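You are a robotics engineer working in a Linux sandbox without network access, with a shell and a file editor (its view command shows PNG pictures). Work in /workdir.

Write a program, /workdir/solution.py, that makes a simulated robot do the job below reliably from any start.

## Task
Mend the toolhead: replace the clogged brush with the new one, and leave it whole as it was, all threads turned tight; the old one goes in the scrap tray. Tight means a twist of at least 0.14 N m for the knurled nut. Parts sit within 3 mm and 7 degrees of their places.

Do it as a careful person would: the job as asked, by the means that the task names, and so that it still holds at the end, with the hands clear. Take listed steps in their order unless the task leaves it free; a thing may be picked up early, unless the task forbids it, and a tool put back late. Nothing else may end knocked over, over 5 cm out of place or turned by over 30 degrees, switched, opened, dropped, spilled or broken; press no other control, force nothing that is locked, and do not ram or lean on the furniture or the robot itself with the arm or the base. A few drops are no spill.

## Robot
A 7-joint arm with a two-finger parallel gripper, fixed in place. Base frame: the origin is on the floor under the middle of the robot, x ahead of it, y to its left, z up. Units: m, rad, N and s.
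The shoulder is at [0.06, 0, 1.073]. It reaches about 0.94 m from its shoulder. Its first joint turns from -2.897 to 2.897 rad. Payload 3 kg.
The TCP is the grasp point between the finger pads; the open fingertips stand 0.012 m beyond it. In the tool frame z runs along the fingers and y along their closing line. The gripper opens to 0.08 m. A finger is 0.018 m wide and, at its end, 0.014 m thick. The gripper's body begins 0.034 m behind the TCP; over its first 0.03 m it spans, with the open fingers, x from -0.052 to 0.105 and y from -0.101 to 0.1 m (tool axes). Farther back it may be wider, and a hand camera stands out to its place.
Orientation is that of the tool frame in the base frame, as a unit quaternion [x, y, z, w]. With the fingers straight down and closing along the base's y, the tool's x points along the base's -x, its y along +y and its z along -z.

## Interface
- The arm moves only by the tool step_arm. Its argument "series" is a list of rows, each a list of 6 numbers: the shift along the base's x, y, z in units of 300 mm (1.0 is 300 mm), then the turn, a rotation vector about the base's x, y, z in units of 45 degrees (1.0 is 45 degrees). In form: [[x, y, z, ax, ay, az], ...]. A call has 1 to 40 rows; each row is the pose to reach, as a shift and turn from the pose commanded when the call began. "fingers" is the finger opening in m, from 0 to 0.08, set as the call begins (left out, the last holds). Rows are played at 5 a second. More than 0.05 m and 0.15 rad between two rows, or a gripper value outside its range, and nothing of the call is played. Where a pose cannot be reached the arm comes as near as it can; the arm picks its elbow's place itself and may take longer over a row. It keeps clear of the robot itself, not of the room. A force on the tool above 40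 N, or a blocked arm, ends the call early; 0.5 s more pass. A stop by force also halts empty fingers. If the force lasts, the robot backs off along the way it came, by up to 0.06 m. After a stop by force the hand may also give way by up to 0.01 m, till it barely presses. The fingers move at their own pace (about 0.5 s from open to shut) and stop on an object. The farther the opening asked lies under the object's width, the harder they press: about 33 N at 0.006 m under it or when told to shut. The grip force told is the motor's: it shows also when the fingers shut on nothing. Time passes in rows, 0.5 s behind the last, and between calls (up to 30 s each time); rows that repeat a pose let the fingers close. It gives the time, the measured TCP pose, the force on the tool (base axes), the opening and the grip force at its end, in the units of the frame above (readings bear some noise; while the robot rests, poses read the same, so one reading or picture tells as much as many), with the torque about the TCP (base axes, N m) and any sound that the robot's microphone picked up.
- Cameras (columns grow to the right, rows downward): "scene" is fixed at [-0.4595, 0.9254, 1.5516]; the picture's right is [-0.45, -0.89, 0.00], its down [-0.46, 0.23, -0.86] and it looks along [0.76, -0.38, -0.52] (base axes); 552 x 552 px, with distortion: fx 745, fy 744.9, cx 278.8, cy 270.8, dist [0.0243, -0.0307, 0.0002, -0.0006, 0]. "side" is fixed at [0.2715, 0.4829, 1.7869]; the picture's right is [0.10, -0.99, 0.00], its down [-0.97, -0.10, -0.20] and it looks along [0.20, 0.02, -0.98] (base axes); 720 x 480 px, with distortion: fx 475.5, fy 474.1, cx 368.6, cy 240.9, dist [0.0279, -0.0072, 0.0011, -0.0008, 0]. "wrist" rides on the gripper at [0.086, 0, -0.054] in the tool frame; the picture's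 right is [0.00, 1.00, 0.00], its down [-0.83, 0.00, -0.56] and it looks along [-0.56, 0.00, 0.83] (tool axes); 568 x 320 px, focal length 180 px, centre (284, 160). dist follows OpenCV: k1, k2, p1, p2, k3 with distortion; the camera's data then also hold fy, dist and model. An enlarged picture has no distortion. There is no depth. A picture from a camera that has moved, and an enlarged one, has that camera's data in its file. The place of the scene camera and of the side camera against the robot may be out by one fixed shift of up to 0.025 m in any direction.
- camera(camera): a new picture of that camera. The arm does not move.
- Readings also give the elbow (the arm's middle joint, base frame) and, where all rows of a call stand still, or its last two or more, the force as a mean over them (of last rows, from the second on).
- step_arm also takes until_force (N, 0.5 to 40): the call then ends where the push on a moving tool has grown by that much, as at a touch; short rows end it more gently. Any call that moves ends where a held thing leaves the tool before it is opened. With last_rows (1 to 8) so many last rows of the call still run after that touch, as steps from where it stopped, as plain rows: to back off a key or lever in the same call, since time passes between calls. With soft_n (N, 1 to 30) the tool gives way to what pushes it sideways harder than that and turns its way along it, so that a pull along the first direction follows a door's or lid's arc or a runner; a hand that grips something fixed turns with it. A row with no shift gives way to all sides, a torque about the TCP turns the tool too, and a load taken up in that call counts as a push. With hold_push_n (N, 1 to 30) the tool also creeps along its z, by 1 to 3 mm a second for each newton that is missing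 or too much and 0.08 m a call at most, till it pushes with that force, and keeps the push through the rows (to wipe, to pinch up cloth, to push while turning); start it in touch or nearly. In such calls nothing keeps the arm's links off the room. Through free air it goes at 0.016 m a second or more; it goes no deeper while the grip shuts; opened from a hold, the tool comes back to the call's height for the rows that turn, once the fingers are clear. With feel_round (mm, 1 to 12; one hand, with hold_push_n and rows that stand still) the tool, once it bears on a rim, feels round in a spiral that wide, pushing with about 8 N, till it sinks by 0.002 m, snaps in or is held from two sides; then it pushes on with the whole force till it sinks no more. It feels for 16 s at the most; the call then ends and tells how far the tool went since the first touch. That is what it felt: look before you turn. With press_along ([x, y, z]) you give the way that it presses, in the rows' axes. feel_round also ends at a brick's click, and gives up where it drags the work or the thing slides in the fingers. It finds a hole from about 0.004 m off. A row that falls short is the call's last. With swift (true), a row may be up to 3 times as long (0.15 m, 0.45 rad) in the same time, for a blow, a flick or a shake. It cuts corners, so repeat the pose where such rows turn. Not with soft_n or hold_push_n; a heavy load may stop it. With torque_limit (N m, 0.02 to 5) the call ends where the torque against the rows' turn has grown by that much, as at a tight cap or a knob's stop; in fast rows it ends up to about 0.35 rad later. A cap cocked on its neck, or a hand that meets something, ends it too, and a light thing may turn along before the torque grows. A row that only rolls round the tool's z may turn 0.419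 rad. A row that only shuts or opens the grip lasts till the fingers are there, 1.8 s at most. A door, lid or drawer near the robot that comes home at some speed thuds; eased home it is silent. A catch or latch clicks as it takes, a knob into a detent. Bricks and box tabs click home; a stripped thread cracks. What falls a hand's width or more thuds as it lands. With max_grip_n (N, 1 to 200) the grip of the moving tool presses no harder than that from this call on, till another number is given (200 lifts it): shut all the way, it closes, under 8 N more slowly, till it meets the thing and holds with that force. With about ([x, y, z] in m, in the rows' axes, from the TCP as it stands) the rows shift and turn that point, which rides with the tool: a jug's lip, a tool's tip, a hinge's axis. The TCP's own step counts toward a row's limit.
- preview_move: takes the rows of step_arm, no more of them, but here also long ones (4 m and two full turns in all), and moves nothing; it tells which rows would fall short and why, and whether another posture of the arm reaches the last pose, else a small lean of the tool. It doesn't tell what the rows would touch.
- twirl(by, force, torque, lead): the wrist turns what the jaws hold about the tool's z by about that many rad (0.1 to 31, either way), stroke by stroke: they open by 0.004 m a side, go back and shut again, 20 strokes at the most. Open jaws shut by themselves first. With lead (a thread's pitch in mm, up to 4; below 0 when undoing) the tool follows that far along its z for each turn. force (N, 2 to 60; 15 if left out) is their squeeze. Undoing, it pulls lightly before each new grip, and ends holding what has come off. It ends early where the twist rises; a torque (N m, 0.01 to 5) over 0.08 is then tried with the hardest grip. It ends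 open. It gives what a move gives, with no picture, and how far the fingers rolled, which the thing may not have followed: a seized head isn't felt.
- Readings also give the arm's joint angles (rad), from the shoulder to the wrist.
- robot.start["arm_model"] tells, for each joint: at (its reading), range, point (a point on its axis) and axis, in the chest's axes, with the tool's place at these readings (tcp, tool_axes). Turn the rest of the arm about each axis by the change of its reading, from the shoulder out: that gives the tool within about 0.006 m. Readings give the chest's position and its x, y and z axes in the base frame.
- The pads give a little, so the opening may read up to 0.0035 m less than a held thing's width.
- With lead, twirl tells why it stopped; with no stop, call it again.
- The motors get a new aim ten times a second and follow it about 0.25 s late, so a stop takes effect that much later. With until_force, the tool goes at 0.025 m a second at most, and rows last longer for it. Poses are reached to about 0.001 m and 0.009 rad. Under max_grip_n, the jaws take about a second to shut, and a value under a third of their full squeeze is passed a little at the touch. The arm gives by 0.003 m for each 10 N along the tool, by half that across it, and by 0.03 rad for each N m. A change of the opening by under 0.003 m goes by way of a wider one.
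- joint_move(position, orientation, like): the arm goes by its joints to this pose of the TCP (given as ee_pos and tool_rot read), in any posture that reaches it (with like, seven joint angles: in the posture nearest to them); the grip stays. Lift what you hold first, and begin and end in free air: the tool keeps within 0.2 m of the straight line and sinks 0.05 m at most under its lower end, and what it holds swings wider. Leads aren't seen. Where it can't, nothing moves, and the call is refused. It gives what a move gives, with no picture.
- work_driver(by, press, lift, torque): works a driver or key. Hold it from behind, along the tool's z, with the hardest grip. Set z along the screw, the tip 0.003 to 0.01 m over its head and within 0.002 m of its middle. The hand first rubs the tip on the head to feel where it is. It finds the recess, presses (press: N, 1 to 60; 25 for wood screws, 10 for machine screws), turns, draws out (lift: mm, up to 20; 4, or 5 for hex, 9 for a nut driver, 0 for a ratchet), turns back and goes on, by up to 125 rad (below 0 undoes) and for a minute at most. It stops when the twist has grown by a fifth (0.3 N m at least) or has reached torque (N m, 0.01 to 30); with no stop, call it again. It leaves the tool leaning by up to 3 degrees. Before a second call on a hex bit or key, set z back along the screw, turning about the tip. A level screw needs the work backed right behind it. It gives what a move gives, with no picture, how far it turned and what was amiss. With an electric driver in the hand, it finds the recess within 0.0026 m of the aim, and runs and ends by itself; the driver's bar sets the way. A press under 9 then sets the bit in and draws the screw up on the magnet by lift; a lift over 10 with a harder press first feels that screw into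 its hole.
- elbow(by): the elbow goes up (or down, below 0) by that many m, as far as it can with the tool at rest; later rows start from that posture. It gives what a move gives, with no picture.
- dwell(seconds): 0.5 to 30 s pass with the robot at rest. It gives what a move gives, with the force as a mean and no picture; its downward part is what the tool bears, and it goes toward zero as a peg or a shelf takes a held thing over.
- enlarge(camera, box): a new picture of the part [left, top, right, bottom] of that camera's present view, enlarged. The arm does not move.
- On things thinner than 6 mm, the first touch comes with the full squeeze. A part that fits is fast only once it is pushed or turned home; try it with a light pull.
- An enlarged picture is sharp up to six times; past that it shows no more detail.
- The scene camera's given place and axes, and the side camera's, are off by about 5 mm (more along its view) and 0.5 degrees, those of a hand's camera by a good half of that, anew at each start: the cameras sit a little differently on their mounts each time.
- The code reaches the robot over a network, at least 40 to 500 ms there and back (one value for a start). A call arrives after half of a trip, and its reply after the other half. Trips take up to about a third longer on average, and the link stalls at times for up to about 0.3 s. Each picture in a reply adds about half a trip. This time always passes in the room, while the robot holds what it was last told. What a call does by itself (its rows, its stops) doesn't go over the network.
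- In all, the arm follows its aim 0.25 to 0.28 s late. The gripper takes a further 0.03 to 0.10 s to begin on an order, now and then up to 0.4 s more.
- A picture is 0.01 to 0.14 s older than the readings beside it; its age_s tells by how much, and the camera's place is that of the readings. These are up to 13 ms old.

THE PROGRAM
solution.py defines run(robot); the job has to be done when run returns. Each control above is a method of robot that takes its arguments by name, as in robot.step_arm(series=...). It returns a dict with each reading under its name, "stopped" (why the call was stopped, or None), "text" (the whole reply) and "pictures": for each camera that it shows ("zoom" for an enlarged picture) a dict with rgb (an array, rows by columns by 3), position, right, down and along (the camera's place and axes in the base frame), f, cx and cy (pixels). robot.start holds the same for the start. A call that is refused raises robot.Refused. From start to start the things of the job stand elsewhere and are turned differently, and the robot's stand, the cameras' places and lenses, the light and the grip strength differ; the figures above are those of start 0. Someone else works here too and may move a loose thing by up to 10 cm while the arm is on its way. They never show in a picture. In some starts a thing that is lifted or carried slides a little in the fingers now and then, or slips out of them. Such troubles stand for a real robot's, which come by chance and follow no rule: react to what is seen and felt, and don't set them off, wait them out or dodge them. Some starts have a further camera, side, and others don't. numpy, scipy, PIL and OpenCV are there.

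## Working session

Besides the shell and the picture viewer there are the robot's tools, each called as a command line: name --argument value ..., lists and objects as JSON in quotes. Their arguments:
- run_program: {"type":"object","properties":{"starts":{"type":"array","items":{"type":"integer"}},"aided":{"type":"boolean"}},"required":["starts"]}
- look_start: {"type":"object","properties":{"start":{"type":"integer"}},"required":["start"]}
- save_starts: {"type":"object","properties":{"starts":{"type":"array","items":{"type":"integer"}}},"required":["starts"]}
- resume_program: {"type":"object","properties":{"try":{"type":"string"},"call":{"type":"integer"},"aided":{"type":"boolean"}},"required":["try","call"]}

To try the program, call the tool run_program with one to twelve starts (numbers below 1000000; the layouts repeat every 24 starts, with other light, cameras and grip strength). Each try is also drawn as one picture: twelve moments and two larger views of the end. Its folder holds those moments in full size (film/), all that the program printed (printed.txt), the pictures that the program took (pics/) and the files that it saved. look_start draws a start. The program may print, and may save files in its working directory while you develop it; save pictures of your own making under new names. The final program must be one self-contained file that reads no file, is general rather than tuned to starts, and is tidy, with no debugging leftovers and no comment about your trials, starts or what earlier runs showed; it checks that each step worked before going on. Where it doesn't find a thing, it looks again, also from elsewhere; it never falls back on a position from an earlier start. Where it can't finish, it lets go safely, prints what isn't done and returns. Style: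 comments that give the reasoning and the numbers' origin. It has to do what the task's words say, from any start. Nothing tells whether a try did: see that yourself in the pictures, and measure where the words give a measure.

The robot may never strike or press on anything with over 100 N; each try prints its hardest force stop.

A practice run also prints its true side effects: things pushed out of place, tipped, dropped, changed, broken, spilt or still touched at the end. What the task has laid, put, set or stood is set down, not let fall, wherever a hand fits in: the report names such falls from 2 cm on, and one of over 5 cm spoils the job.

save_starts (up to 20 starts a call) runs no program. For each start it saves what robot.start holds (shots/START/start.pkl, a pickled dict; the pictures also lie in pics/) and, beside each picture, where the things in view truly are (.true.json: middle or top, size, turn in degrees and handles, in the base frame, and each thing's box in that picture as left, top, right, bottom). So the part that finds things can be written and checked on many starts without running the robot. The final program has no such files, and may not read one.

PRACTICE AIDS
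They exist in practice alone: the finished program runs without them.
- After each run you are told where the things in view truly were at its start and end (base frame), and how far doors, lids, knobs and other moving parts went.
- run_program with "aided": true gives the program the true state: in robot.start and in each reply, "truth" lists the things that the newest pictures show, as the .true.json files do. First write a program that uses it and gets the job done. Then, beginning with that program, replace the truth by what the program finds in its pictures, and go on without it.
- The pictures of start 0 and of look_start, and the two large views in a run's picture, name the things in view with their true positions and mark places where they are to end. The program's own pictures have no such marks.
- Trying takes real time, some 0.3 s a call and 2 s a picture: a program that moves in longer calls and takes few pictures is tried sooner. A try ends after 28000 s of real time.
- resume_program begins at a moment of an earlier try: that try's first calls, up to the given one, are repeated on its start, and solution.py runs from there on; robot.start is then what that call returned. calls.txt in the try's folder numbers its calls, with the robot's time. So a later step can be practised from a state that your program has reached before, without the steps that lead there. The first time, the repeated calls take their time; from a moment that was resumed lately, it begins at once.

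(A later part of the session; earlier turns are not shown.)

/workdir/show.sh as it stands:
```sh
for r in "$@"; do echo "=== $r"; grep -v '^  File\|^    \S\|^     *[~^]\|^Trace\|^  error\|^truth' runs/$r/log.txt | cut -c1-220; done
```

```bash
cd /workdir && bash show.sh 041_start197 | head -150
```

```text
=== 041_start197
key 197 []
== look_round call 0 t 0 real 0 cpu 1 
== cap_off call 20 t 45 real 104 cpu 20 
  #24 at [0.5085 0.5795 0.8722] yaw 37 (rel -15) tilt 0 slack 0.070
  #25 measure cap ok sup 0.68  d=[-0.3 -0.1  0. ] 
  #32 shut ['cap'] w 0.0431 [-0.0001  0.      0.078 ] [-0.  0. -1.]
   #33 step_arm p=[0.508, 0.5796, 0.8787] w=0.0431/35.3 F=[0.2, -0.5, -0.2]  {'heard': 'pop'}
   #35 dwell p=[0.5082, 0.5795, 0.882] w=0.0431/34.9 F=[0.12, -0.06, -0.43]  
== park cap call 40 t 84 real 150 cpu 21 
  #43 at [0.8048 0.1949 0.8183] yaw 50 (rel 35) tilt -0 slack 0.032
  #44 held cap sup 0.53 dfoot=[-1.4  0.3  0.1] swing 0.008 side -0.002 
  #51 held cap sup 0.55 dfoot=[-0.  0.  0.] swing -0.001 side -0.003 
   #56 step_arm p=[0.804, 0.1941, 0.818] w=0.0431/34.4 F=[-0.5, -0.5, 0.0] stopped in row 1: TOUCH 
   #57 step_arm p=[0.8043, 0.1942, 0.8181] w=0.0433/34.7 F=[-1.0, 0.4, 0.2] stopped in row 1: TOUCH 
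  #57 lowered cap off [-0.1  0.2 -0.3]
  #60 measure cap ok sup 0.61  d=[-1.4 -1.1 -0. ] 
== nut_off call 60 t 114 real 197 cpu 23 
  #62 at [0.5085 0.5795 0.8632] yaw -33 (rel -85) tilt 0 slack 0.070
  #63 measure nut ok sup 0.94  d=[-0.4  0.4  0. ] 
  #69 shut ['nut'] w 0.0310 [0.0015 0.     0.0504] [ 0.  0. -1.]
   #73 dwell p=[0.5086, 0.5785, 0.8718] w=0.0308/34.6 F=[0.31, -0.36, -2.02]  
   #75 step_arm p=[0.508, 0.5788, 0.8645] w=0.0308/34.8 F=[0.0, 0.3, -0.7] stopped in row 1: TOUCH 
   #76 step_arm p=[0.5083, 0.5791, 0.8644] w=0.0308/35.0 F=[0.7, 0.7, -0.1] stopped in row 1: TOUCH 
  #82 shut ['nut'] w 0.0311 [ 0.0003 -0.      0.0504] [-0.  0. -1.]
   #86 dwell p=[0.5092, 0.5797, 0.8747] w=0.0311/34.9 F=[0.42, -0.28, -2.47]  
   #88 step_arm p=[0.5092, 0.5801, 0.8653] w=0.0311/35.0 F=[0.2, 0.7, 0.7] stopped in row 1: TOUCH 
   #89 step_arm p=[0.5092, 0.5801, 0.8653] w=0.0311/34.7 F=[-0.5, -0.3, 0.2] stopped in row 1: TOUCH 
  #93 shut ['nut'] w 0.0313 [-0.0001 -0.      0.0485] [ 0.01  0.   -1.  ]
   #97 dwell p=[0.5092, 0.58, 0.8734] w=0.0312/34.2 F=[-0.13, -0.24, -2.1]  
  #105 shut ['nut'] w 0.0308 [-0.0004  0.      0.0473] [ 0.  0. -1.]
   #109 dwell p=[0.5086, 0.579, 0.8723] w=0.0308/35.0 F=[0.51, -0.54, -1.79]  
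  #116 shut ['nut'] w 0.0315 [-0.0003  0.      0.0462] [ 0.  0. -1.]
   #120 dwell p=[0.5085, 0.5795, 0.8737] w=0.0315/34.8 F=[0.04, 0.19, -0.46]  
== park nut call 124 t 282 real 556 cpu 24 
  #127 at [0.3851 0.6503 0.7864] yaw 218 (rel 155) tilt 0 slack 0.071
  #128 held nut sup 0.94 dfoot=[ 0.8 -0.  -0.8] swing 0.001 side 0.003 
  #134 held nut sup 0.91 dfoot=[ 0.2  0.  -0.1] swing 0.000 side 0.003 
   #139 step_arm p=[0.3841, 0.6499, 0.7866] w=0.0310/34.7 F=[-0.7, -0.3, -0.8] stopped in row 1: TOUCH 
   #140 step_arm p=[0.384, 0.6497, 0.7866] w=0.0310/34.2 F=[-0.1, 0.1, 1.5] stopped in row 1: TOUCH 
  #140 lowered nut off [-0.2 -0.   1.1]
  #143 measure nut ok sup 0.89  d=[-2.2  0.9  0. ] 
== take buffer call 143 t 309 real 601 cpu 27 
  #146 at [0.5085 0.5795 0.8402] yaw 217 (rel 165) tilt 50 slack 0.171
  #147 measure buffer ok sup 0.91 [0.75 0.5 ] d=[-0.3  0.7 -0. ] 
  #159 shut ['buffer', 'sleeve'] w 0.0200 [-0.0094 -0.      0.0082] [ 0.77  0.   -0.64]
== rings_on call 164 t 336 real 634 cpu 28 
  #166 at [0.4337 0.7828 0.8147] yaw 219 (rel 155) tilt 50 slack 0.031
  #167 measure new brush ok sup 0.88  d=[-0.5  0.4  0. ] 
  #168 held buffer sup 0.98 dfoot=[ 1.1  0.1 -0.3] swing 0.029 side 0.002 
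  #172 held buffer sup 0.96 dfoot=[ 0.3  0.1 -0.2] swing 0.005 side 0.003 
   #184 step_arm p=[0.4331, 0.7833, 0.8139] w=0.0200/34.9 F=[-0.5, -0.4, 1.3] stopped in row 1: TOUCH 
   #185 step_arm p=[0.432, 0.7833, 0.8139] w=0.0200/35.1 F=[-0.3, 0.5, 1.4] stopped in row 1: TOUCH 
  #185 lowered buffer off [-0.5  0.5  0.6]
  #191 measure buffer ok sup 0.81 [0.82 0.81] d=[-0.1 -0.8 -0. ] 
== take old brush call 191 t 373 real 689 cpu 31 
  #196 at [0.5085 0.5795 0.8602] yaw 97 (rel 45) tilt -45 slack 0.149
  #197 measure old brush ok sup 0.90  d=[ 0.5 -0.9 -0. ] 
  #208 shut ['old brush'] w 0.0071 [ 0.0636 -0.      0.0641] [-0.71  0.   -0.71]
== into_tray call 215 t 405 real 719 cpu 33 
  #216 held old brush sup 0.91 dfoot=[ 0.   0.3 -0.6] swing -0.001 side -0.002 
  #219 at [0.6793 0.3713 0.7612] yaw 144 (rel 113) tilt 35 slack 0.099
  #220 measure tray ok sup 0.88  d=[ 0.7 -1.6  0. ] 
  #221 held old brush sup 0.93 dfoot=[ 0.2 -0.  -0.3] swing 0.000 side -0.002 
   #230 step_arm p=[0.6801, 0.3704, 0.7624] w=0.0071/34.8 F=[0.1, 1.4, -0.3] stopped in row 1: TOUCH 
   #231 step_arm p=[0.6802, 0.3708, 0.7619] w=0.0071/34.6 F=[-0.1, -0.5, 0.3] stopped in row 1: TOUCH 
  #235 measure old brush ok sup 0.81  d=[-3.  -0.3  0. ] 
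== take new brush call 235 t 439 real 763 cpu 36 
  #238 at [0.4334 0.7834 0.8432] yaw 230 (rel 165) tilt 32 slack 0.021
  #239 measure new brush ok sup 0.92 [1.   0.93] d=[-0.7  0.4 -0. ] 
  #251 shut ['new brush', 'buffer', 'sleeve'] w 0.0062 [-0.0522 -0.      0.0844] [ 0.53  0.   -0.85]
== brush_in call 259 t 476 real 804 cpu 37 
  #261 at [0.5086 0.5796 0.8695] yaw 227 (rel 175) tilt 32 slack 0.161
  #262 held new brush sup 0.80 dfoot=[ 0.5 -0.6  0.8] swing -0.007 side 0.002 
  #267 held new brush sup 0.79 dfoot=[-0.1 -0.3  0.4] swing -0.003 side 0.005 
   #275 step_arm p=[0.5097, 0.5778, 0.8695] w=0.0062/35.0 F=[-0.2, -0.7, 0.0] stopped in row 1: TOUCH 
   #276 step_arm p=[0.5101, 0.5783, 0.8695] w=0.0062/35.4 F=[0.1, -0.1, 1.0] stopped in row 1: TOUCH 
  #276 lowered new brush off [ 0.9 -1.  -0.8]
  #280 measure new brush ok sup 0.72 [0.75 0.61] d=[ 1.2 -1.   0. ] 
== take nut call 280 t 508 real 858 cpu 40 
  #282 at [0.3827 0.651  0.7862] yaw 99 (rel 35) tilt 0 slack 0.072
  #283 measure nut ok sup 0.83  d=[-0.3 -0.6  0. ] 
Trouble: the fingers missed the nut
   #306 elbow [0.1825, 0.2327, 1.2627] [1.075, 0.686, 0.049, 1.419, -0.042, 1.035, -0.586] None
   #306 elbow p=[0.3819, 0.6501, 0.9344] w=0.0151/0.0 F=[-0.1, 0.4, -0.2]  {'out of reach, approached as far as the arm can': 'row 1'}
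== find nut call 306 t 543 real 886 cpu 42 lost ['nut']
  #308 glance moved=True {}
== take nut call 308 t 545 real 888 cpu 43 
     best cost 5.0 [0.4503 0.6911 0.7863 3.5872 0.55  ]
     best cost 3.9 [0.4503 0.6911 0.7863 3.5872 0.85  ]
  #311 at [0.4503 0.6911 0.7863] yaw 246 (rel 185) tilt 17 slack 0.056
  #312 measure nut ok sup 0.88  d=[-0.2 -0.1  0. ] 
  #329 shut ['nut'] w 0.0313 [-0.0141  0.      0.0444] [ 0.29  0.   -0.96]
== nut_on call 337 t 586 real 935 cpu 45 
  #340 glance moved=True {}
  #341 at [0.509  0.5796 0.8588] yaw 187 (rel 135) tilt 17 slack 0.109
  #342 held nut sup 0.93 dfoot=[ 0.9 -0.1 -0.8] swing -0.018 side 0.004 
   #361 step_arm p=[0.5089, 0.5802, 0.8637] w=0.0312/35.4 F=[0.6, 0.1, -0.4] stopped in row 1: TOUCH 
   #362 step_arm p=[0.509, 0.5802, 0.8637] w=0.0312/35.3 F=[0.5, -0.4, 0.3] stopped in row 1: TOUCH 
  #362 lowered nut off [-0.1  0.7  0.4]
  #365 measure nut ok sup 0.90  d=[-0.6 -0.2  0. ] 
== tighten call 365 t 616 real 987 cpu 47 
  #367 at [0.5085 0.5795 0.8632] yaw 98 (rel 46) tilt 0 slack 0.070
  #368 measure nut ok sup 0.91  d=[-0.1 -0.4 -0. ] 
   #376 twirl p=[0.5082, 0.579, 0.8623] w=0.0479/0.0 F=[0.01, -0.17, 0.02]  {'fingers rolled': 7.505, 'strokes': 4}
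   #379 twirl p=[0.5095, 0.5791, 0.8619] w=0.0479/0.0 F=[-0.04, 0.13, -0.24]  {'fingers rolled': 7.505, 'strokes': 4}
   #381 twirl p=[0.5092, 0.5793, 0.8616] w=0.0479/0.0 F=[0.12, 0.01, -0.23] the twist at the wrist rose to the torque asked for {'fingers rolled': 6.702, 'strokes': 5}
  #388 locate nut ok sup 0.94  d=[ 0.5  0.4 -5.8] 
== take cap call 388 t 751 real 1201 cpu 49 
  #390 at [0.8035 0.194  0.8182] yaw -0 (rel -15) tilt 0 slack 0.033
  #391 measure cap ok sup 0.62  d=[-0.   0.8 -0. ] 
  #400 shut ['cap'] w 0.0436 [-0.0001  0.      0.0779] [ 0.  0. -1.]
== cap_on call 408 t 784 real 1235 cpu 51 
  #410 glance moved=True {}
  #411 at [0.5086 0.5795 0.8721] yaw 7 (rel -45) tilt 0 slack 0.070
  #412 held cap sup 0.71 dfoot=[-1.2 -0.  -0.2] swing 0.000 side 0.001 
   #430 step_arm p=[0.5067, 0.5791, 0.8734] w=0.0436/35.2 F=[0.7, 0.4, -0.2] stopped in row 1: TOUCH 
   #431 step_arm p=[0.5069, 0.5794, 0.8734] w=0.0436/35.2 F=[-0.2, -0.4, 2.0] stopped in row 1: TOUCH 
  #431 lowered cap off [-0.7  0.   1.5]
   #432 step_arm p=[0.5074, 0.5798, 0.8724] w=0.0436/35.1 F=[-1.2, 0.3, 0.0] stopped in row 6: TOUCH {'heard': 'snap'}
   #435 dwell p=[0.5075, 0.5799, 0.8818] w=0.0436/35.5 F=[0.0, 0.13, -2.36]  
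  #440 measure cap ok sup 0.68  d=[-0.4  0.6  0. ] 
== last_look call 440 t 822 real 1297 cpu 53 
  #443 measure tray ok sup 0.80  d=[-0.2 -1.  -0. ] 
  #444 measure old brush ok sup 0.84  d=[0.3 0.4 0. ] 
== end call 444 t 827 real 1303 cpu 54 
The toolhead is mended, and the old brush is in the tray.
real 1304.5079684257507
```

```bash
cd /workdir && cat /tmp/e7.py; python /tmp/e7.py 041 2>&1 | tail -40
```

```text
import glob,re,numpy as np,collections
S=collections.defaultdict(list)
for f in sorted(glob.glob('runs/0[34]*/log.txt')):
    if f[5:8]<'032': continue
    T=open(f).read()
    for blk in T.split('\n== ')[1:]:
        step=blk.split(' call')[0]
        if step not in ('nut_on','cap_on','rings_on','brush_in','park nut','park cap'): continue
        H=re.findall(r'held .*? sup ([\d.]+) dfoot=\[([^\]]*)\] swing (\S+)',blk); lo=re.search(r'lowered .*? off \[([^\]]*)\]',blk)
        if not H: continue
        pre=blk[:lo.start()] if lo else blk
        retries=len(re.findall(r'TOUCH *\n +#\d+ held',pre))
        first=pre.split('TOUCH')[0]; H=re.findall(r'held .*? sup ([\d.]+) dfoot=\[([^\]]*)\] swing (\S+)',first)
        d=sum(np.array(h[1].split(),float) for h in H if float(h[0])>.39)+np.zeros(3)
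        S[step].append((int(f[5:8]),int(f.split('start')[1].split('/')[0]),retries,*d,*(np.array(lo[1].split(),float) if lo else [np.nan]*3)))
np.set_printoptions(precision=1,suppress=True,linewidth=200)
for k,v in S.items():
    R=np.array(v); print(k,len(R),'retries in',(R[:,2]>0).sum(),'median',np.nanmedian(R[:,3:],0),'pct dz',np.percentile(R[:,5],[2,10,90,98]),'pct dx',np.percentile(R[:,3],[2,10,90,98]))
    print(R[(R[:,2]>0)|(np.abs(R[:,5])>3.5)])
 [ 40.  186.    0.    3.9   0.3  -6.4  -0.4   0.    6.9]]
rings_on 105 retries in 0 median [ 0.1  0.  -0.8 -0.1  0.2  0.6] pct dz [-2.8 -2.   0.1  0.7] pct dx [-1.2 -0.9  1.1  1.6]
[[ 38.  144.    0.   -0.8   0.   -4.8  -1.2   1.4   2.1]
 [ 40.  186.    0.    3.5   0.3  -6.3   0.4   0.6   6.8]]
brush_in 83 retries in 3 median [ 0.1  0.  -0.7  0.1 -0.1  0.7] pct dz [-4.  -1.6  0.4  7.2] pct dx [-2.6 -1.1  1.3  2. ]
[[ 32.  103.    0.   -5.    1.3   6.7   0.5  -0.1   5.8]
 [ 35.   85.    1.   -2.7   0.1  -4.2  -1.8  -1.3   0.8]
 [ 36.  111.    0.    0.4  -0.2   9.4  -1.2   0.4   1.9]
 [ 36.  115.    0.   -0.1   0.3   8.2   0.4   0.9   1.1]
 [ 37.  125.    0.    4.3  -1.   -4.    0.2   0.    5.6]
 [ 40.  181.    4.   -0.1   0.3  -4.1  -1.3   0.7   1.6]
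 [ 41.  200.    0.   -2.3  -0.7   3.7   0.5  -0.1  -4.1]
 [ 41.  205.    1.    0.2   0.1   0.7  -0.7  -0.6   1.4]]
nut_on 94 retries in 16 median [ 0.2  0.  -1.3  0.1  0.   1.3] pct dz [-2.7 -2.3 -0.1  0.1] pct dx [-1.  -0.6  1.3  2.2]
[[ 32.  102.    4.    1.8  -0.2  -0.6   0.7   1.3  -0.2]
 [ 35.   61.    5.    2.   -0.2  -1.2   nan   nan   nan]
 [ 35.   61.    5.    0.1   0.    0.1   nan   nan   nan]
 [ 35.   61.    5.    0.2   0.    0.    nan   nan   nan]
 [ 35.   61.    5.   -0.2   0.    0.1   nan   nan   nan]
 [ 35.   61.    5.   -0.9   0.1   0.8   nan   nan   nan]
 [ 35.   61.    5.    0.2   0.   -0.1   nan   nan   nan]
 [ 35.   61.    5.    0.2   0.   -0.2   nan   nan   nan]
 [ 35.   61.    5.    0.1   0.   -0.3   nan   nan   nan]
 [ 35.   61.    5.   -0.1   0.    0.1   nan   nan   nan]
 [ 35.   61.    5.   -0.1   0.    0.    nan   nan   nan]
 [ 35.   61.    5.    0.    0.    0.    nan   nan   nan]
 [ 35.   61.    5.    0.    0.    0.1   nan   nan   nan]
 [ 35.   61.    5.    0.1   0.    0.    0.    0.   19.5]
 [ 37.  133.    3.    2.4   0.   -1.9   1.4  -0.1   0.7]
 [ 40.  186.    3.    4.5   0.   -6.6  -0.2  -2.5   6.9]]
cap_on 81 retries in 7 median [-0.5  0.  -0.3  0.1  0.   1.7] pct dz [-7.9 -1.2  0.1  0.5] pct dx [-1.9 -1.4  0.3  1.3]
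[[ 32.   96.    3.    1.8   0.2  -1.6   0.3  -2.4   1.9]
 [ 33.   14.    1.   -1.9   0.3  -0.1  -1.2   0.7   0.8]
 [ 33.   19.    0.   -1.5   0.1 -10.8   0.8   0.3   2.1]
 [ 35.   40.    0.   -1.8  -1.7 -12.7  -0.1   0.3   3.6]
 [ 35.   47.    4.   -0.6  -0.7   0.1   0.4  -1.1   0.7]
 [ 36.  119.    1.   -1.5  -0.7   0.8   2.2  -0.3   0.7]
 [ 37.  128.    1.    0.    0.    0.    1.6   0.4   0.9]
 [ 37.  129.    4.   -0.3  -0.5   0.   -0.4  -1.7   1.3]
 [ 40.  186.    3.    3.7   0.1  -5.9  -2.2  -0.1  13. ]]
```

```bash
cd /workdir; cp -r src old/src_v2i
```

```text
(no output)
```

```bash
cd /workdir && cat src/vision.py
```

```text
"""Mends the toolhead: the clogged brush goes in the scrap tray, and the new one takes its place.

From the bottom up the toolhead is a body that stands loose in a dock, the brush, a rubber buffer and a brass
sleeve on the brush's collar, a knurled nut, and a clear cap that snaps on. The job:

    1. cap off and nut off, each stood on a bare spot of the table
    2. buffer and sleeve from the old brush onto the new one, which stands in its block
    3. old brush laid in the tray, new brush into the body
    4. nut on and tight, cap on and tried with a pull

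Everything is found with the wrist camera, by fitting the outlines of simple shapes to the edges in its pictures.
The program keeps a pose for each thing, looks again before each grip and after each release, and chooses each
step from that state. So a part that is moved or slips is searched for, and the work goes on from there.
"""
import copy
from contextlib import suppress
from dataclasses import dataclass
from functools import partial

import cv2
import numpy as np
from scipy import ndimage
from scipy.spatial.transform import Rotation as Rot

MM = 0.001
UP = np.array([0.0, 0.0, 1.0])


def heading(yaw):
    return np.array([np.cos(yaw), np.sin(yaw), 0.0])


def turn(axis, angle):
    """Rotation matrix about the x, y or z axis."""
    return Rot.from_euler(axis, angle).as_matrix()


def wrap(angle):
    return (angle + np.pi) % (2 * np.pi) - np.pi


# ---------------------------------------------------------------------------------------------
# Shapes. A shape is a list of pieces along its own z; sizes are given in mm.
# ---------------------------------------------------------------------------------------------

SQUARE = np.column_stack([np.interp(np.arange(65) / 16, range(5), c) for c in ([1, -1, -1, 1, 1], [1, 1, -1, -1, 1])])
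ROUND = np.array([heading(a)[:2] for a in np.linspace(0, 2 * np.pi, 41)])
ALONG = np.linspace(0, 1, 11)[:, None]


class Piece:
    """A box (a, b: half sides) or a cone (a, b: radii at z0 and z1), its axis at (x, y).

    'solid' pieces hide what lies behind them; 'lines' names the edges that show in pictures:
    b(ottom), t(op) and s(ides).
    """

    def __init__(self, kind, a, b, z0, z1, x=0.0, y=0.0, bore=0.0, solid=True, lines="bts"):
        self.kind, self.solid, self.lines = kind, solid, lines
        self.a, self.b, self.z0, self.z1, self.bore = a * MM, b * MM, z0 * MM, z1 * MM, bore * MM
        self.centre = np.array([x * MM, y * MM, 0.0])

    def rim(self, z, radius):
        """A closed chain of points round the piece at height z."""
        flat = SQUARE * [self.a, self.b] if self.kind == "box" else ROUND * radius
        return np.c_[flat, np.full(len(flat), z)] + self.centre

    def edges(self, eye):
        """Short segments (starts, ends) along the edges, as seen from eye in the shape's frame."""
        foot, top = self.rim(self.z0, self.a), self.rim(self.z1, self.b)
        chains = [chain for key, chain in (("b", foot), ("t", top)) if key in self.lines]
        if "s" in self.lines and self.kind == "box":
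            chains += [foot[k] + ALONG * (top[k] - foot[k]) for k in range(0, 64, 16)]
        elif "s" in self.lines:
            # The outline of a cone runs where the line of sight grazes it.
            e = eye - self.centre
            r_eye = self.a + (self.b - self.a) * (e[2] - self.z0) / (self.z1 - self.z0)
            graze = np.arccos(np.clip(r_eye / max(np.hypot(e[0], e[1]), 1e-6), -1, 1))
            for side in (graze, -graze):
                d = heading(np.arctan2(e[1], e[0]) + side)
                low, high = self.a * d + self.z0 * UP, self.b * d + self.z1 * UP
                chains.append(self.centre + low + ALONG * (high - low))
        chains = chains or [np.zeros((1, 3))]
        return np.vstack([c[:-1] for c in chains]), np.vstack([c[1:] for c in chains])

    def gaps(self, points):
        """How far each point is from the piece, taken as a box or a rod; 0 inside it."""
        p = np.abs(points - self.centre - (self.z0 + self.z1) / 2 * UP)
        across = p[:, :2] - [self.a, self.b] if self.kind == "box" else np.hypot(p[:, :1], p[:, 1:2]) - self.a
        return np.linalg.norm(np.maximum(np.c_[across, p[:, 2] - (self.z1 - self.z0) / 2], 0), axis=1)

    def hides(self, points, eye):
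        """Which points lie behind this piece. It is shrunk a little, so as not to hide its own edges."""
        skin = 0.25 * MM
        p = points - self.centre
        d = eye - points
        d = np.where(np.abs(d) < 1e-9, 1e-9, d)
        ends = (np.array([self.z0 + skin, self.z1 - skin])[:, None] - p[:, 2]) / d[:, 2]
        enter, leave = np.maximum(ends.min(0), 0), np.minimum(ends.max(0), 1)
        if self.kind == "box":
            for k, half in enumerate((self.a - skin, self.b - skin)):
                ends = (np.array([-half, half])[:, None] - p[:, k]) / d[:, k]
                enter, leave = np.maximum(enter, ends.min(0)), np.minimum(leave, ends.max(0))
            return enter < leave
        nearest = np.minimum(np.maximum(-(p * d)[:, :2].sum(1) / (d * d)[:, :2].sum(1), enter), leave)
        off_axis = [np.linalg.norm((p + d * t[:, None])[:, :2], axis=1) for t in (nearest, enter, leave)]
        radius = self.a + (self.b - self.a) * (p[:, 2] + d[:, 2] * nearest - self.z0) / (self.z1 - self.z0)
        return (enter < leave) & (off_axis[0] < radius - skin) & (np.maximum(*off_axis[1:]) > self.bore + skin)


def box(half_x, half_y, z0, z1, **more):
    return Piece("box", half_x, half_y, z0, z1, **more)


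def cone(r0, r1, z0, z1, **more):
    return Piece("cone", r0, r1, z0, z1, **more)


def rod(r, z0, z1, **more):
    return Piece("cone", r, r, z0, z1, **more)


def circle(r, z, **more):
    return Piece("cone", r, r, z - 1, z, solid=False, lines="t", **more)


def raised(shape, height):
    """The shape, that many mm up its axis."""
    pieces = [copy.copy(piece) for piece in shape]
    for piece in pieces:
        piece.z0, piece.z1 = piece.z0 + height * MM, piece.z1 + height * MM
    return pieces


def rims(shape, pose):
    """Points round the foot and the top of each piece of a shape: one array a piece."""
    return [pose.out(np.vstack([piece.rim(piece.z0, piece.a), piece.rim(piece.z1, piece.b)])) for piece in shape]


class Pose:
    """A frame: its origin p and its axes R (columns)."""

    def __init__(self, p, R=np.eye(3)):
        self.p, self.R = np.array(p, float), np.array(R, float)

    def __mul__(self, other):
        return Pose(self.p + self.R @ other.p, self.R @ other.R)

    def inverse(self):
        return Pose(-self.R.T @ self.p, self.R.T)

    def out(self, points):
        return np.asarray(points) @ self.R.T + self.p

    def into(self, points):
        return (np.asarray(points) - self.p) @ self.R

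    def moved(self, shift):
        return Pose(self.p + shift, self.R)

    def turned(self, yaw, point):
        """Turned about the plumb line through that point."""
        return Pose(point, turn("z", yaw)) * self.moved(-point)

    def varied(self, change):
        """Shifted by change[:3] and turned by the rotation vector change[3:], in its own axes."""
        return self * Pose(change[:3], cv2.Rodrigues(np.array(change[3:6], float))[0])

    @property
    def axis(self):
        return self.R[:, 2]

    @property
    def yaw(self):
        return np.arctan2(self.R[1, 0], self.R[0, 0])


def standing(x, y, z, yaw=0.0):
    return Pose([x, y, z], turn("z", yaw))


def hidden(points, eye, bodies):
    """Which points the bodies, a list of (shape, pose), hide from the eye."""
    out = np.zeros(len(points), bool)
    for shape, pose in bodies:
        p, e = pose.into(points), pose.into(eye)
        for piece in shape:
            if piece.solid:
                out |= piece.hides(p, e)
    return out


# ---------------------------------------------------------------------------------------------
# Pictures of the wrist camera
# ---------------------------------------------------------------------------------------------

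# The camera's nominal place on the tool (columns: right, down, along), from the robot's data.
MOUNT = Pose([0.086, 0.0, -0.054], np.array([[0, 1, 0], [-0.8269, 0, -0.5623], [-0.5623, 0, 0.8269]]).T)
PALM = 34 * MM      # behind the TCP


def fingers_shape(opening):
    """The fingers and the palm in the tool frame, a little oversize, to blank them out of pictures."""
    half = opening / MM / 2
    shape = [box(16, 104, -70, -33.5)]
    for side in (-1, 1):
        shape.append(box(10.5, 8.5, -12, 13, y=side * (half + 7.5)))
        shape.append(box(12, 14, -40, -8, y=side * (half + 15)))
    return shape


class View:
    """One picture with its camera. 'error' is the mount's error (shift, rotation vector)."""

    def __init__(self, picture, opening, error):
        axes = np.array([picture["right"], picture["down"], picture["along"]], float).T
        self.given = Pose(picture["position"], Rot.from_matrix(axes).as_matrix())
        self.tool = self.given * Pose(MOUNT.p, Rot.from_matrix(MOUNT.R).as_matrix()).inverse()
        self.camera = self.given.varied(error)
        self.hand = (fingers_shape(opening), self.tool)
        self.f = picture["f"]
        self.centre = np.array([picture["cx"], picture["cy"]]) - 0.5   # OpenCV counts from pixel middles
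        self.rgb = picture["rgb"].astype(np.float32)
        self.size = np.array(self.rgb.shape[1::-1])
        # Edges are judged against the picture's own brightness, which differs with the light.
        self.image = cv2.GaussianBlur(self.rgb, (0, 0), 0.7) / max(np.median(self.rgb.max(2)), 40)
        self.fields = {}

    def project(self, points, camera=None):
        q = (camera or self.camera).into(points)
        return q[..., :2] / np.maximum(q[..., 2:], 0.01) * self.f + self.centre

    def scale(self, point):
        """Pixels per m at that point."""
        return self.f / max(self.camera.into(point)[2], 0.02)

    def inside(self, uv, margin=2):
        return ((uv > margin) & (uv < self.size - 1 - margin)).all(-1)

    def sample(self, image, uv):
        uv = uv.astype(np.float32)
        return cv2.remap(image, uv[..., 0], uv[..., 1], cv2.INTER_LINEAR, borderMode=cv2.BORDER_REPLICATE)

    def uncovered(self, bodies):
        """A picture that is 0 where the hand or these bodies are, and 1 elsewhere."""
        mask = np.ones(self.rgb.shape[:2], np.float32)
        for shape, pose in [self.hand, *bodies]:
            for points in rims(shape, pose):
                corners = np.clip(self.project(points), -3000, 3000).round().astype(np.int32)
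                cv2.fillConvexPoly(mask, cv2.convexHull(corners), 0)
        return mask

    def field(self, blur):
        """The edges, smeared by blur pixels. The doubled angle keeps their direction and drops their sign."""
        blur = 1.3 ** np.round(np.log(max(blur, 0.6)) / np.log(1.3))
        if blur not in self.fields:
            gx = cv2.Sobel(self.image, cv2.CV_32F, 1, 0) / 8
            gy = cv2.Sobel(self.image, cv2.CV_32F, 0, 1) / 8
            xx, xy, yy = (gx * gx).sum(2), (gx * gy).sum(2), (gy * gy).sum(2)
            field = np.dstack([xx - yy, 2 * xy]) / (xx + yy + EDGE ** 2)[..., None]
            self.fields[blur] = cv2.GaussianBlur(field, (0, 0), blur) * np.float32(blur)
        return self.fields[blur]

    def meet(self, uv, z):
        """Where the rays through these pixels meet the level z."""
        rays = np.c_[(np.atleast_2d(uv) - self.centre) / self.f, np.ones(len(np.atleast_2d(uv)))] @ self.camera.R.T
        return self.camera.p + rays * ((z - self.camera.p[2]) / rays[:, 2])[:, None]


def segments(shape, pose, eye):
    """Starts and ends of all edge segments of a shape, in the base frame."""
    local = pose.into(eye)
    parts = [piece.edges(local) for piece in shape]
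    return pose.out(np.vstack([p[0] for p in parts])), pose.out(np.vstack([p[1] for p in parts]))


def outline(view, shape, pose, others=()):
    """The edges that should show: (indices, points, pixels, normals in the picture, lengths in pixels)."""
    eye = view.camera.p
    starts, ends = segments(shape, pose, eye)
    points = (starts + ends) / 2
    uv = view.project(points)
    along = view.project(ends) - view.project(starts)
    length = np.linalg.norm(along, axis=1)
    seen = view.inside(uv) & (length > 0.05) & ~hidden(points, eye, [(shape, pose), view.hand, *others])
    k = np.flatnonzero(seen)
    return k, points[k], uv[k], along[k, ::-1] * [1, -1] / length[k, None], length[k]


# A step of this share of the picture's brightness per pixel counts as half an edge; grain is about 0.01.
EDGE = 0.035


def scan(view, shape, poses, shifts, grain, others=()):
    """Tries each pose with each shift, and gives the score of all: how well the outline lies on edges.

    grain is the spacing of the trials (m); the edges are smeared that wide, so none falls between two.
    """
    field = view.field(0.6 * grain * view.scale(poses[0].p))
    scores = np.zeros((len(poses), len(shifts)))
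    for i, pose in enumerate(poses):
        _, points, _, n, length = outline(view, shape, pose, others)
        if len(points) < 10:
            continue
        uv = view.project(points[None] + shifts[:, None])
        match = (view.sample(field, uv) * np.c_[n[:, 0] ** 2 - n[:, 1] ** 2, 2 * n[:, 0] * n[:, 1]]).sum(2)
        scores[i] = (match * view.inside(uv)) @ length / length.sum()
    return scores


def nearest_edges(view, uv, normals, reach):
    """For each outline point the offset (pixels) of the best edge within reach, and its strength (0 to 1)."""
    steps = np.arange(-np.ceil(reach) - 1, np.ceil(reach) + 1.1, 0.5)
    tangents = normals[:, ::-1] * [1, -1]
    line = uv[:, None] + steps[None, :, None] * normals[:, None]
    profile = sum(view.sample(view.image, line + s * tangents[:, None]) for s in (-1.2, 0, 1.2)) / 3
    slope = np.linalg.norm(profile[:, 2:] - profile[:, :-2], axis=2)
    at, mid, before, after = steps[2:-2], slope[:, 1:-1], slope[:, :-2], slope[:, 2:]
    strength = mid ** 2 / (mid ** 2 + EDGE ** 2) * (mid >= before) * (mid > after)
    best = (strength * mid ** 0.25 * np.exp(-(at / reach) ** 2)).argmax(1)
    k = np.arange(len(uv)), best
    vertex = 0.5 * (before[k] - after[k]) / np.minimum(before[k] - 2 * mid[k] + after[k], -1e-9)
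    return at[best] + 0.5 * np.clip(vertex, -0.5, 0.5), strength[k]


def match(view, shape, pose, reach, others=()):
    """Pairs the outline with the picture's edges: (indices, edge pixels, normals, weights)."""
    k, _, uv, normals, length = outline(view, shape, pose, others)
    if len(k) == 0:
        return k, uv, normals, length
    offset, strength = nearest_edges(view, uv, normals, max(reach * view.scale(pose.p), 1.5))
    return k, uv + offset[:, None] * normals, normals, strength * length / 10


def support(views, shape, pose, others=()):
    """The share of the outline that has an edge right under it: within 0.6 mm, as the shapes are no truer."""
    found, whole = 0.0, 1e-9
    for view in views:
        _, _, uv, normals, length = outline(view, shape, pose, others)
        if len(uv):
            scale = view.scale(pose.p)
            offset, strength = nearest_edges(view, uv, normals, max(0.8 * MM * scale, 1.5))
            found += (strength * (np.abs(offset) < max(0.6 * MM * scale, 0.9))) @ length / scale
            whole += length.sum() / scale
    # A sliver at a picture's border would fit anywhere, so half of the thing has to be in the frame to count in full.
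    framed = max(view.inside(view.project(np.vstack(rims(shape, pose)))).mean() for view in views)
    return found / whole * min(2 * framed, 1)


def solve(views, pairs, model, start, prior, spread):
    """Robust least squares: the parameters that lay the outline on its paired edges.

    model(parameters) gives (shape, pose, mount error or None); spread is how far each may lie from prior.
    """
    def misses(parameters):
        shape, pose, error = model(parameters)
        out = []
        for view, (k, edges, normals, _) in zip(views, pairs):
            camera = view.camera if error is None else view.given.varied(error)
            starts, ends = segments(shape, pose, camera.p)
            out.append(((view.project((starts[k] + ends[k]) / 2, camera) - edges) * normals).sum(1))
        return np.concatenate(out)

    weights = np.concatenate([p[3] for p in pairs])
    x = np.array(start, float)
    slopes = None
    for _ in range(6):
        miss = misses(x)
        if len(miss) == 0:
            break
        if slopes is None:
            slopes = np.column_stack([(misses(x + 0.01 * s) - miss) / 0.01 for s in np.diag(spread)])
        width = max(1.5 * np.median(np.abs(miss)), 0.7)
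        w = weights / (1 + (miss / width) ** 2) ** 2
        normal = slopes.T @ (slopes * w[:, None]) + np.eye(len(x))
        x -= spread * np.linalg.solve(normal, slopes.T @ (w * miss) + (x - prior) / spread)
    return x


def refine(views, model, start, spread, others=(), reaches=(2 * MM, 1.2 * MM, 0.7 * MM, 0.5 * MM)):
    """Draws the model onto the edges, looking less far each round. Gives parameters and support."""
    x, spread = np.array(start, float), np.array(spread, float)
    for reach in reaches:
        shape, pose, error = model(x)
        if error is not None:
            for view in views:
                view.camera = view.given.varied(error)
        pairs = [match(view, shape, pose, reach, others) for view in views]
        x = solve(views, pairs, model, x, np.array(start, float), spread)
    return x, support(views, *model(x)[:2], others)


def grid(half, step):
    """Level shifts out to half, as an array of vectors."""
    line = np.arange(-round(half / step), round(half / step) + 1) * step
    return np.array([[x, y, 0.0] for x in line for y in line])
```

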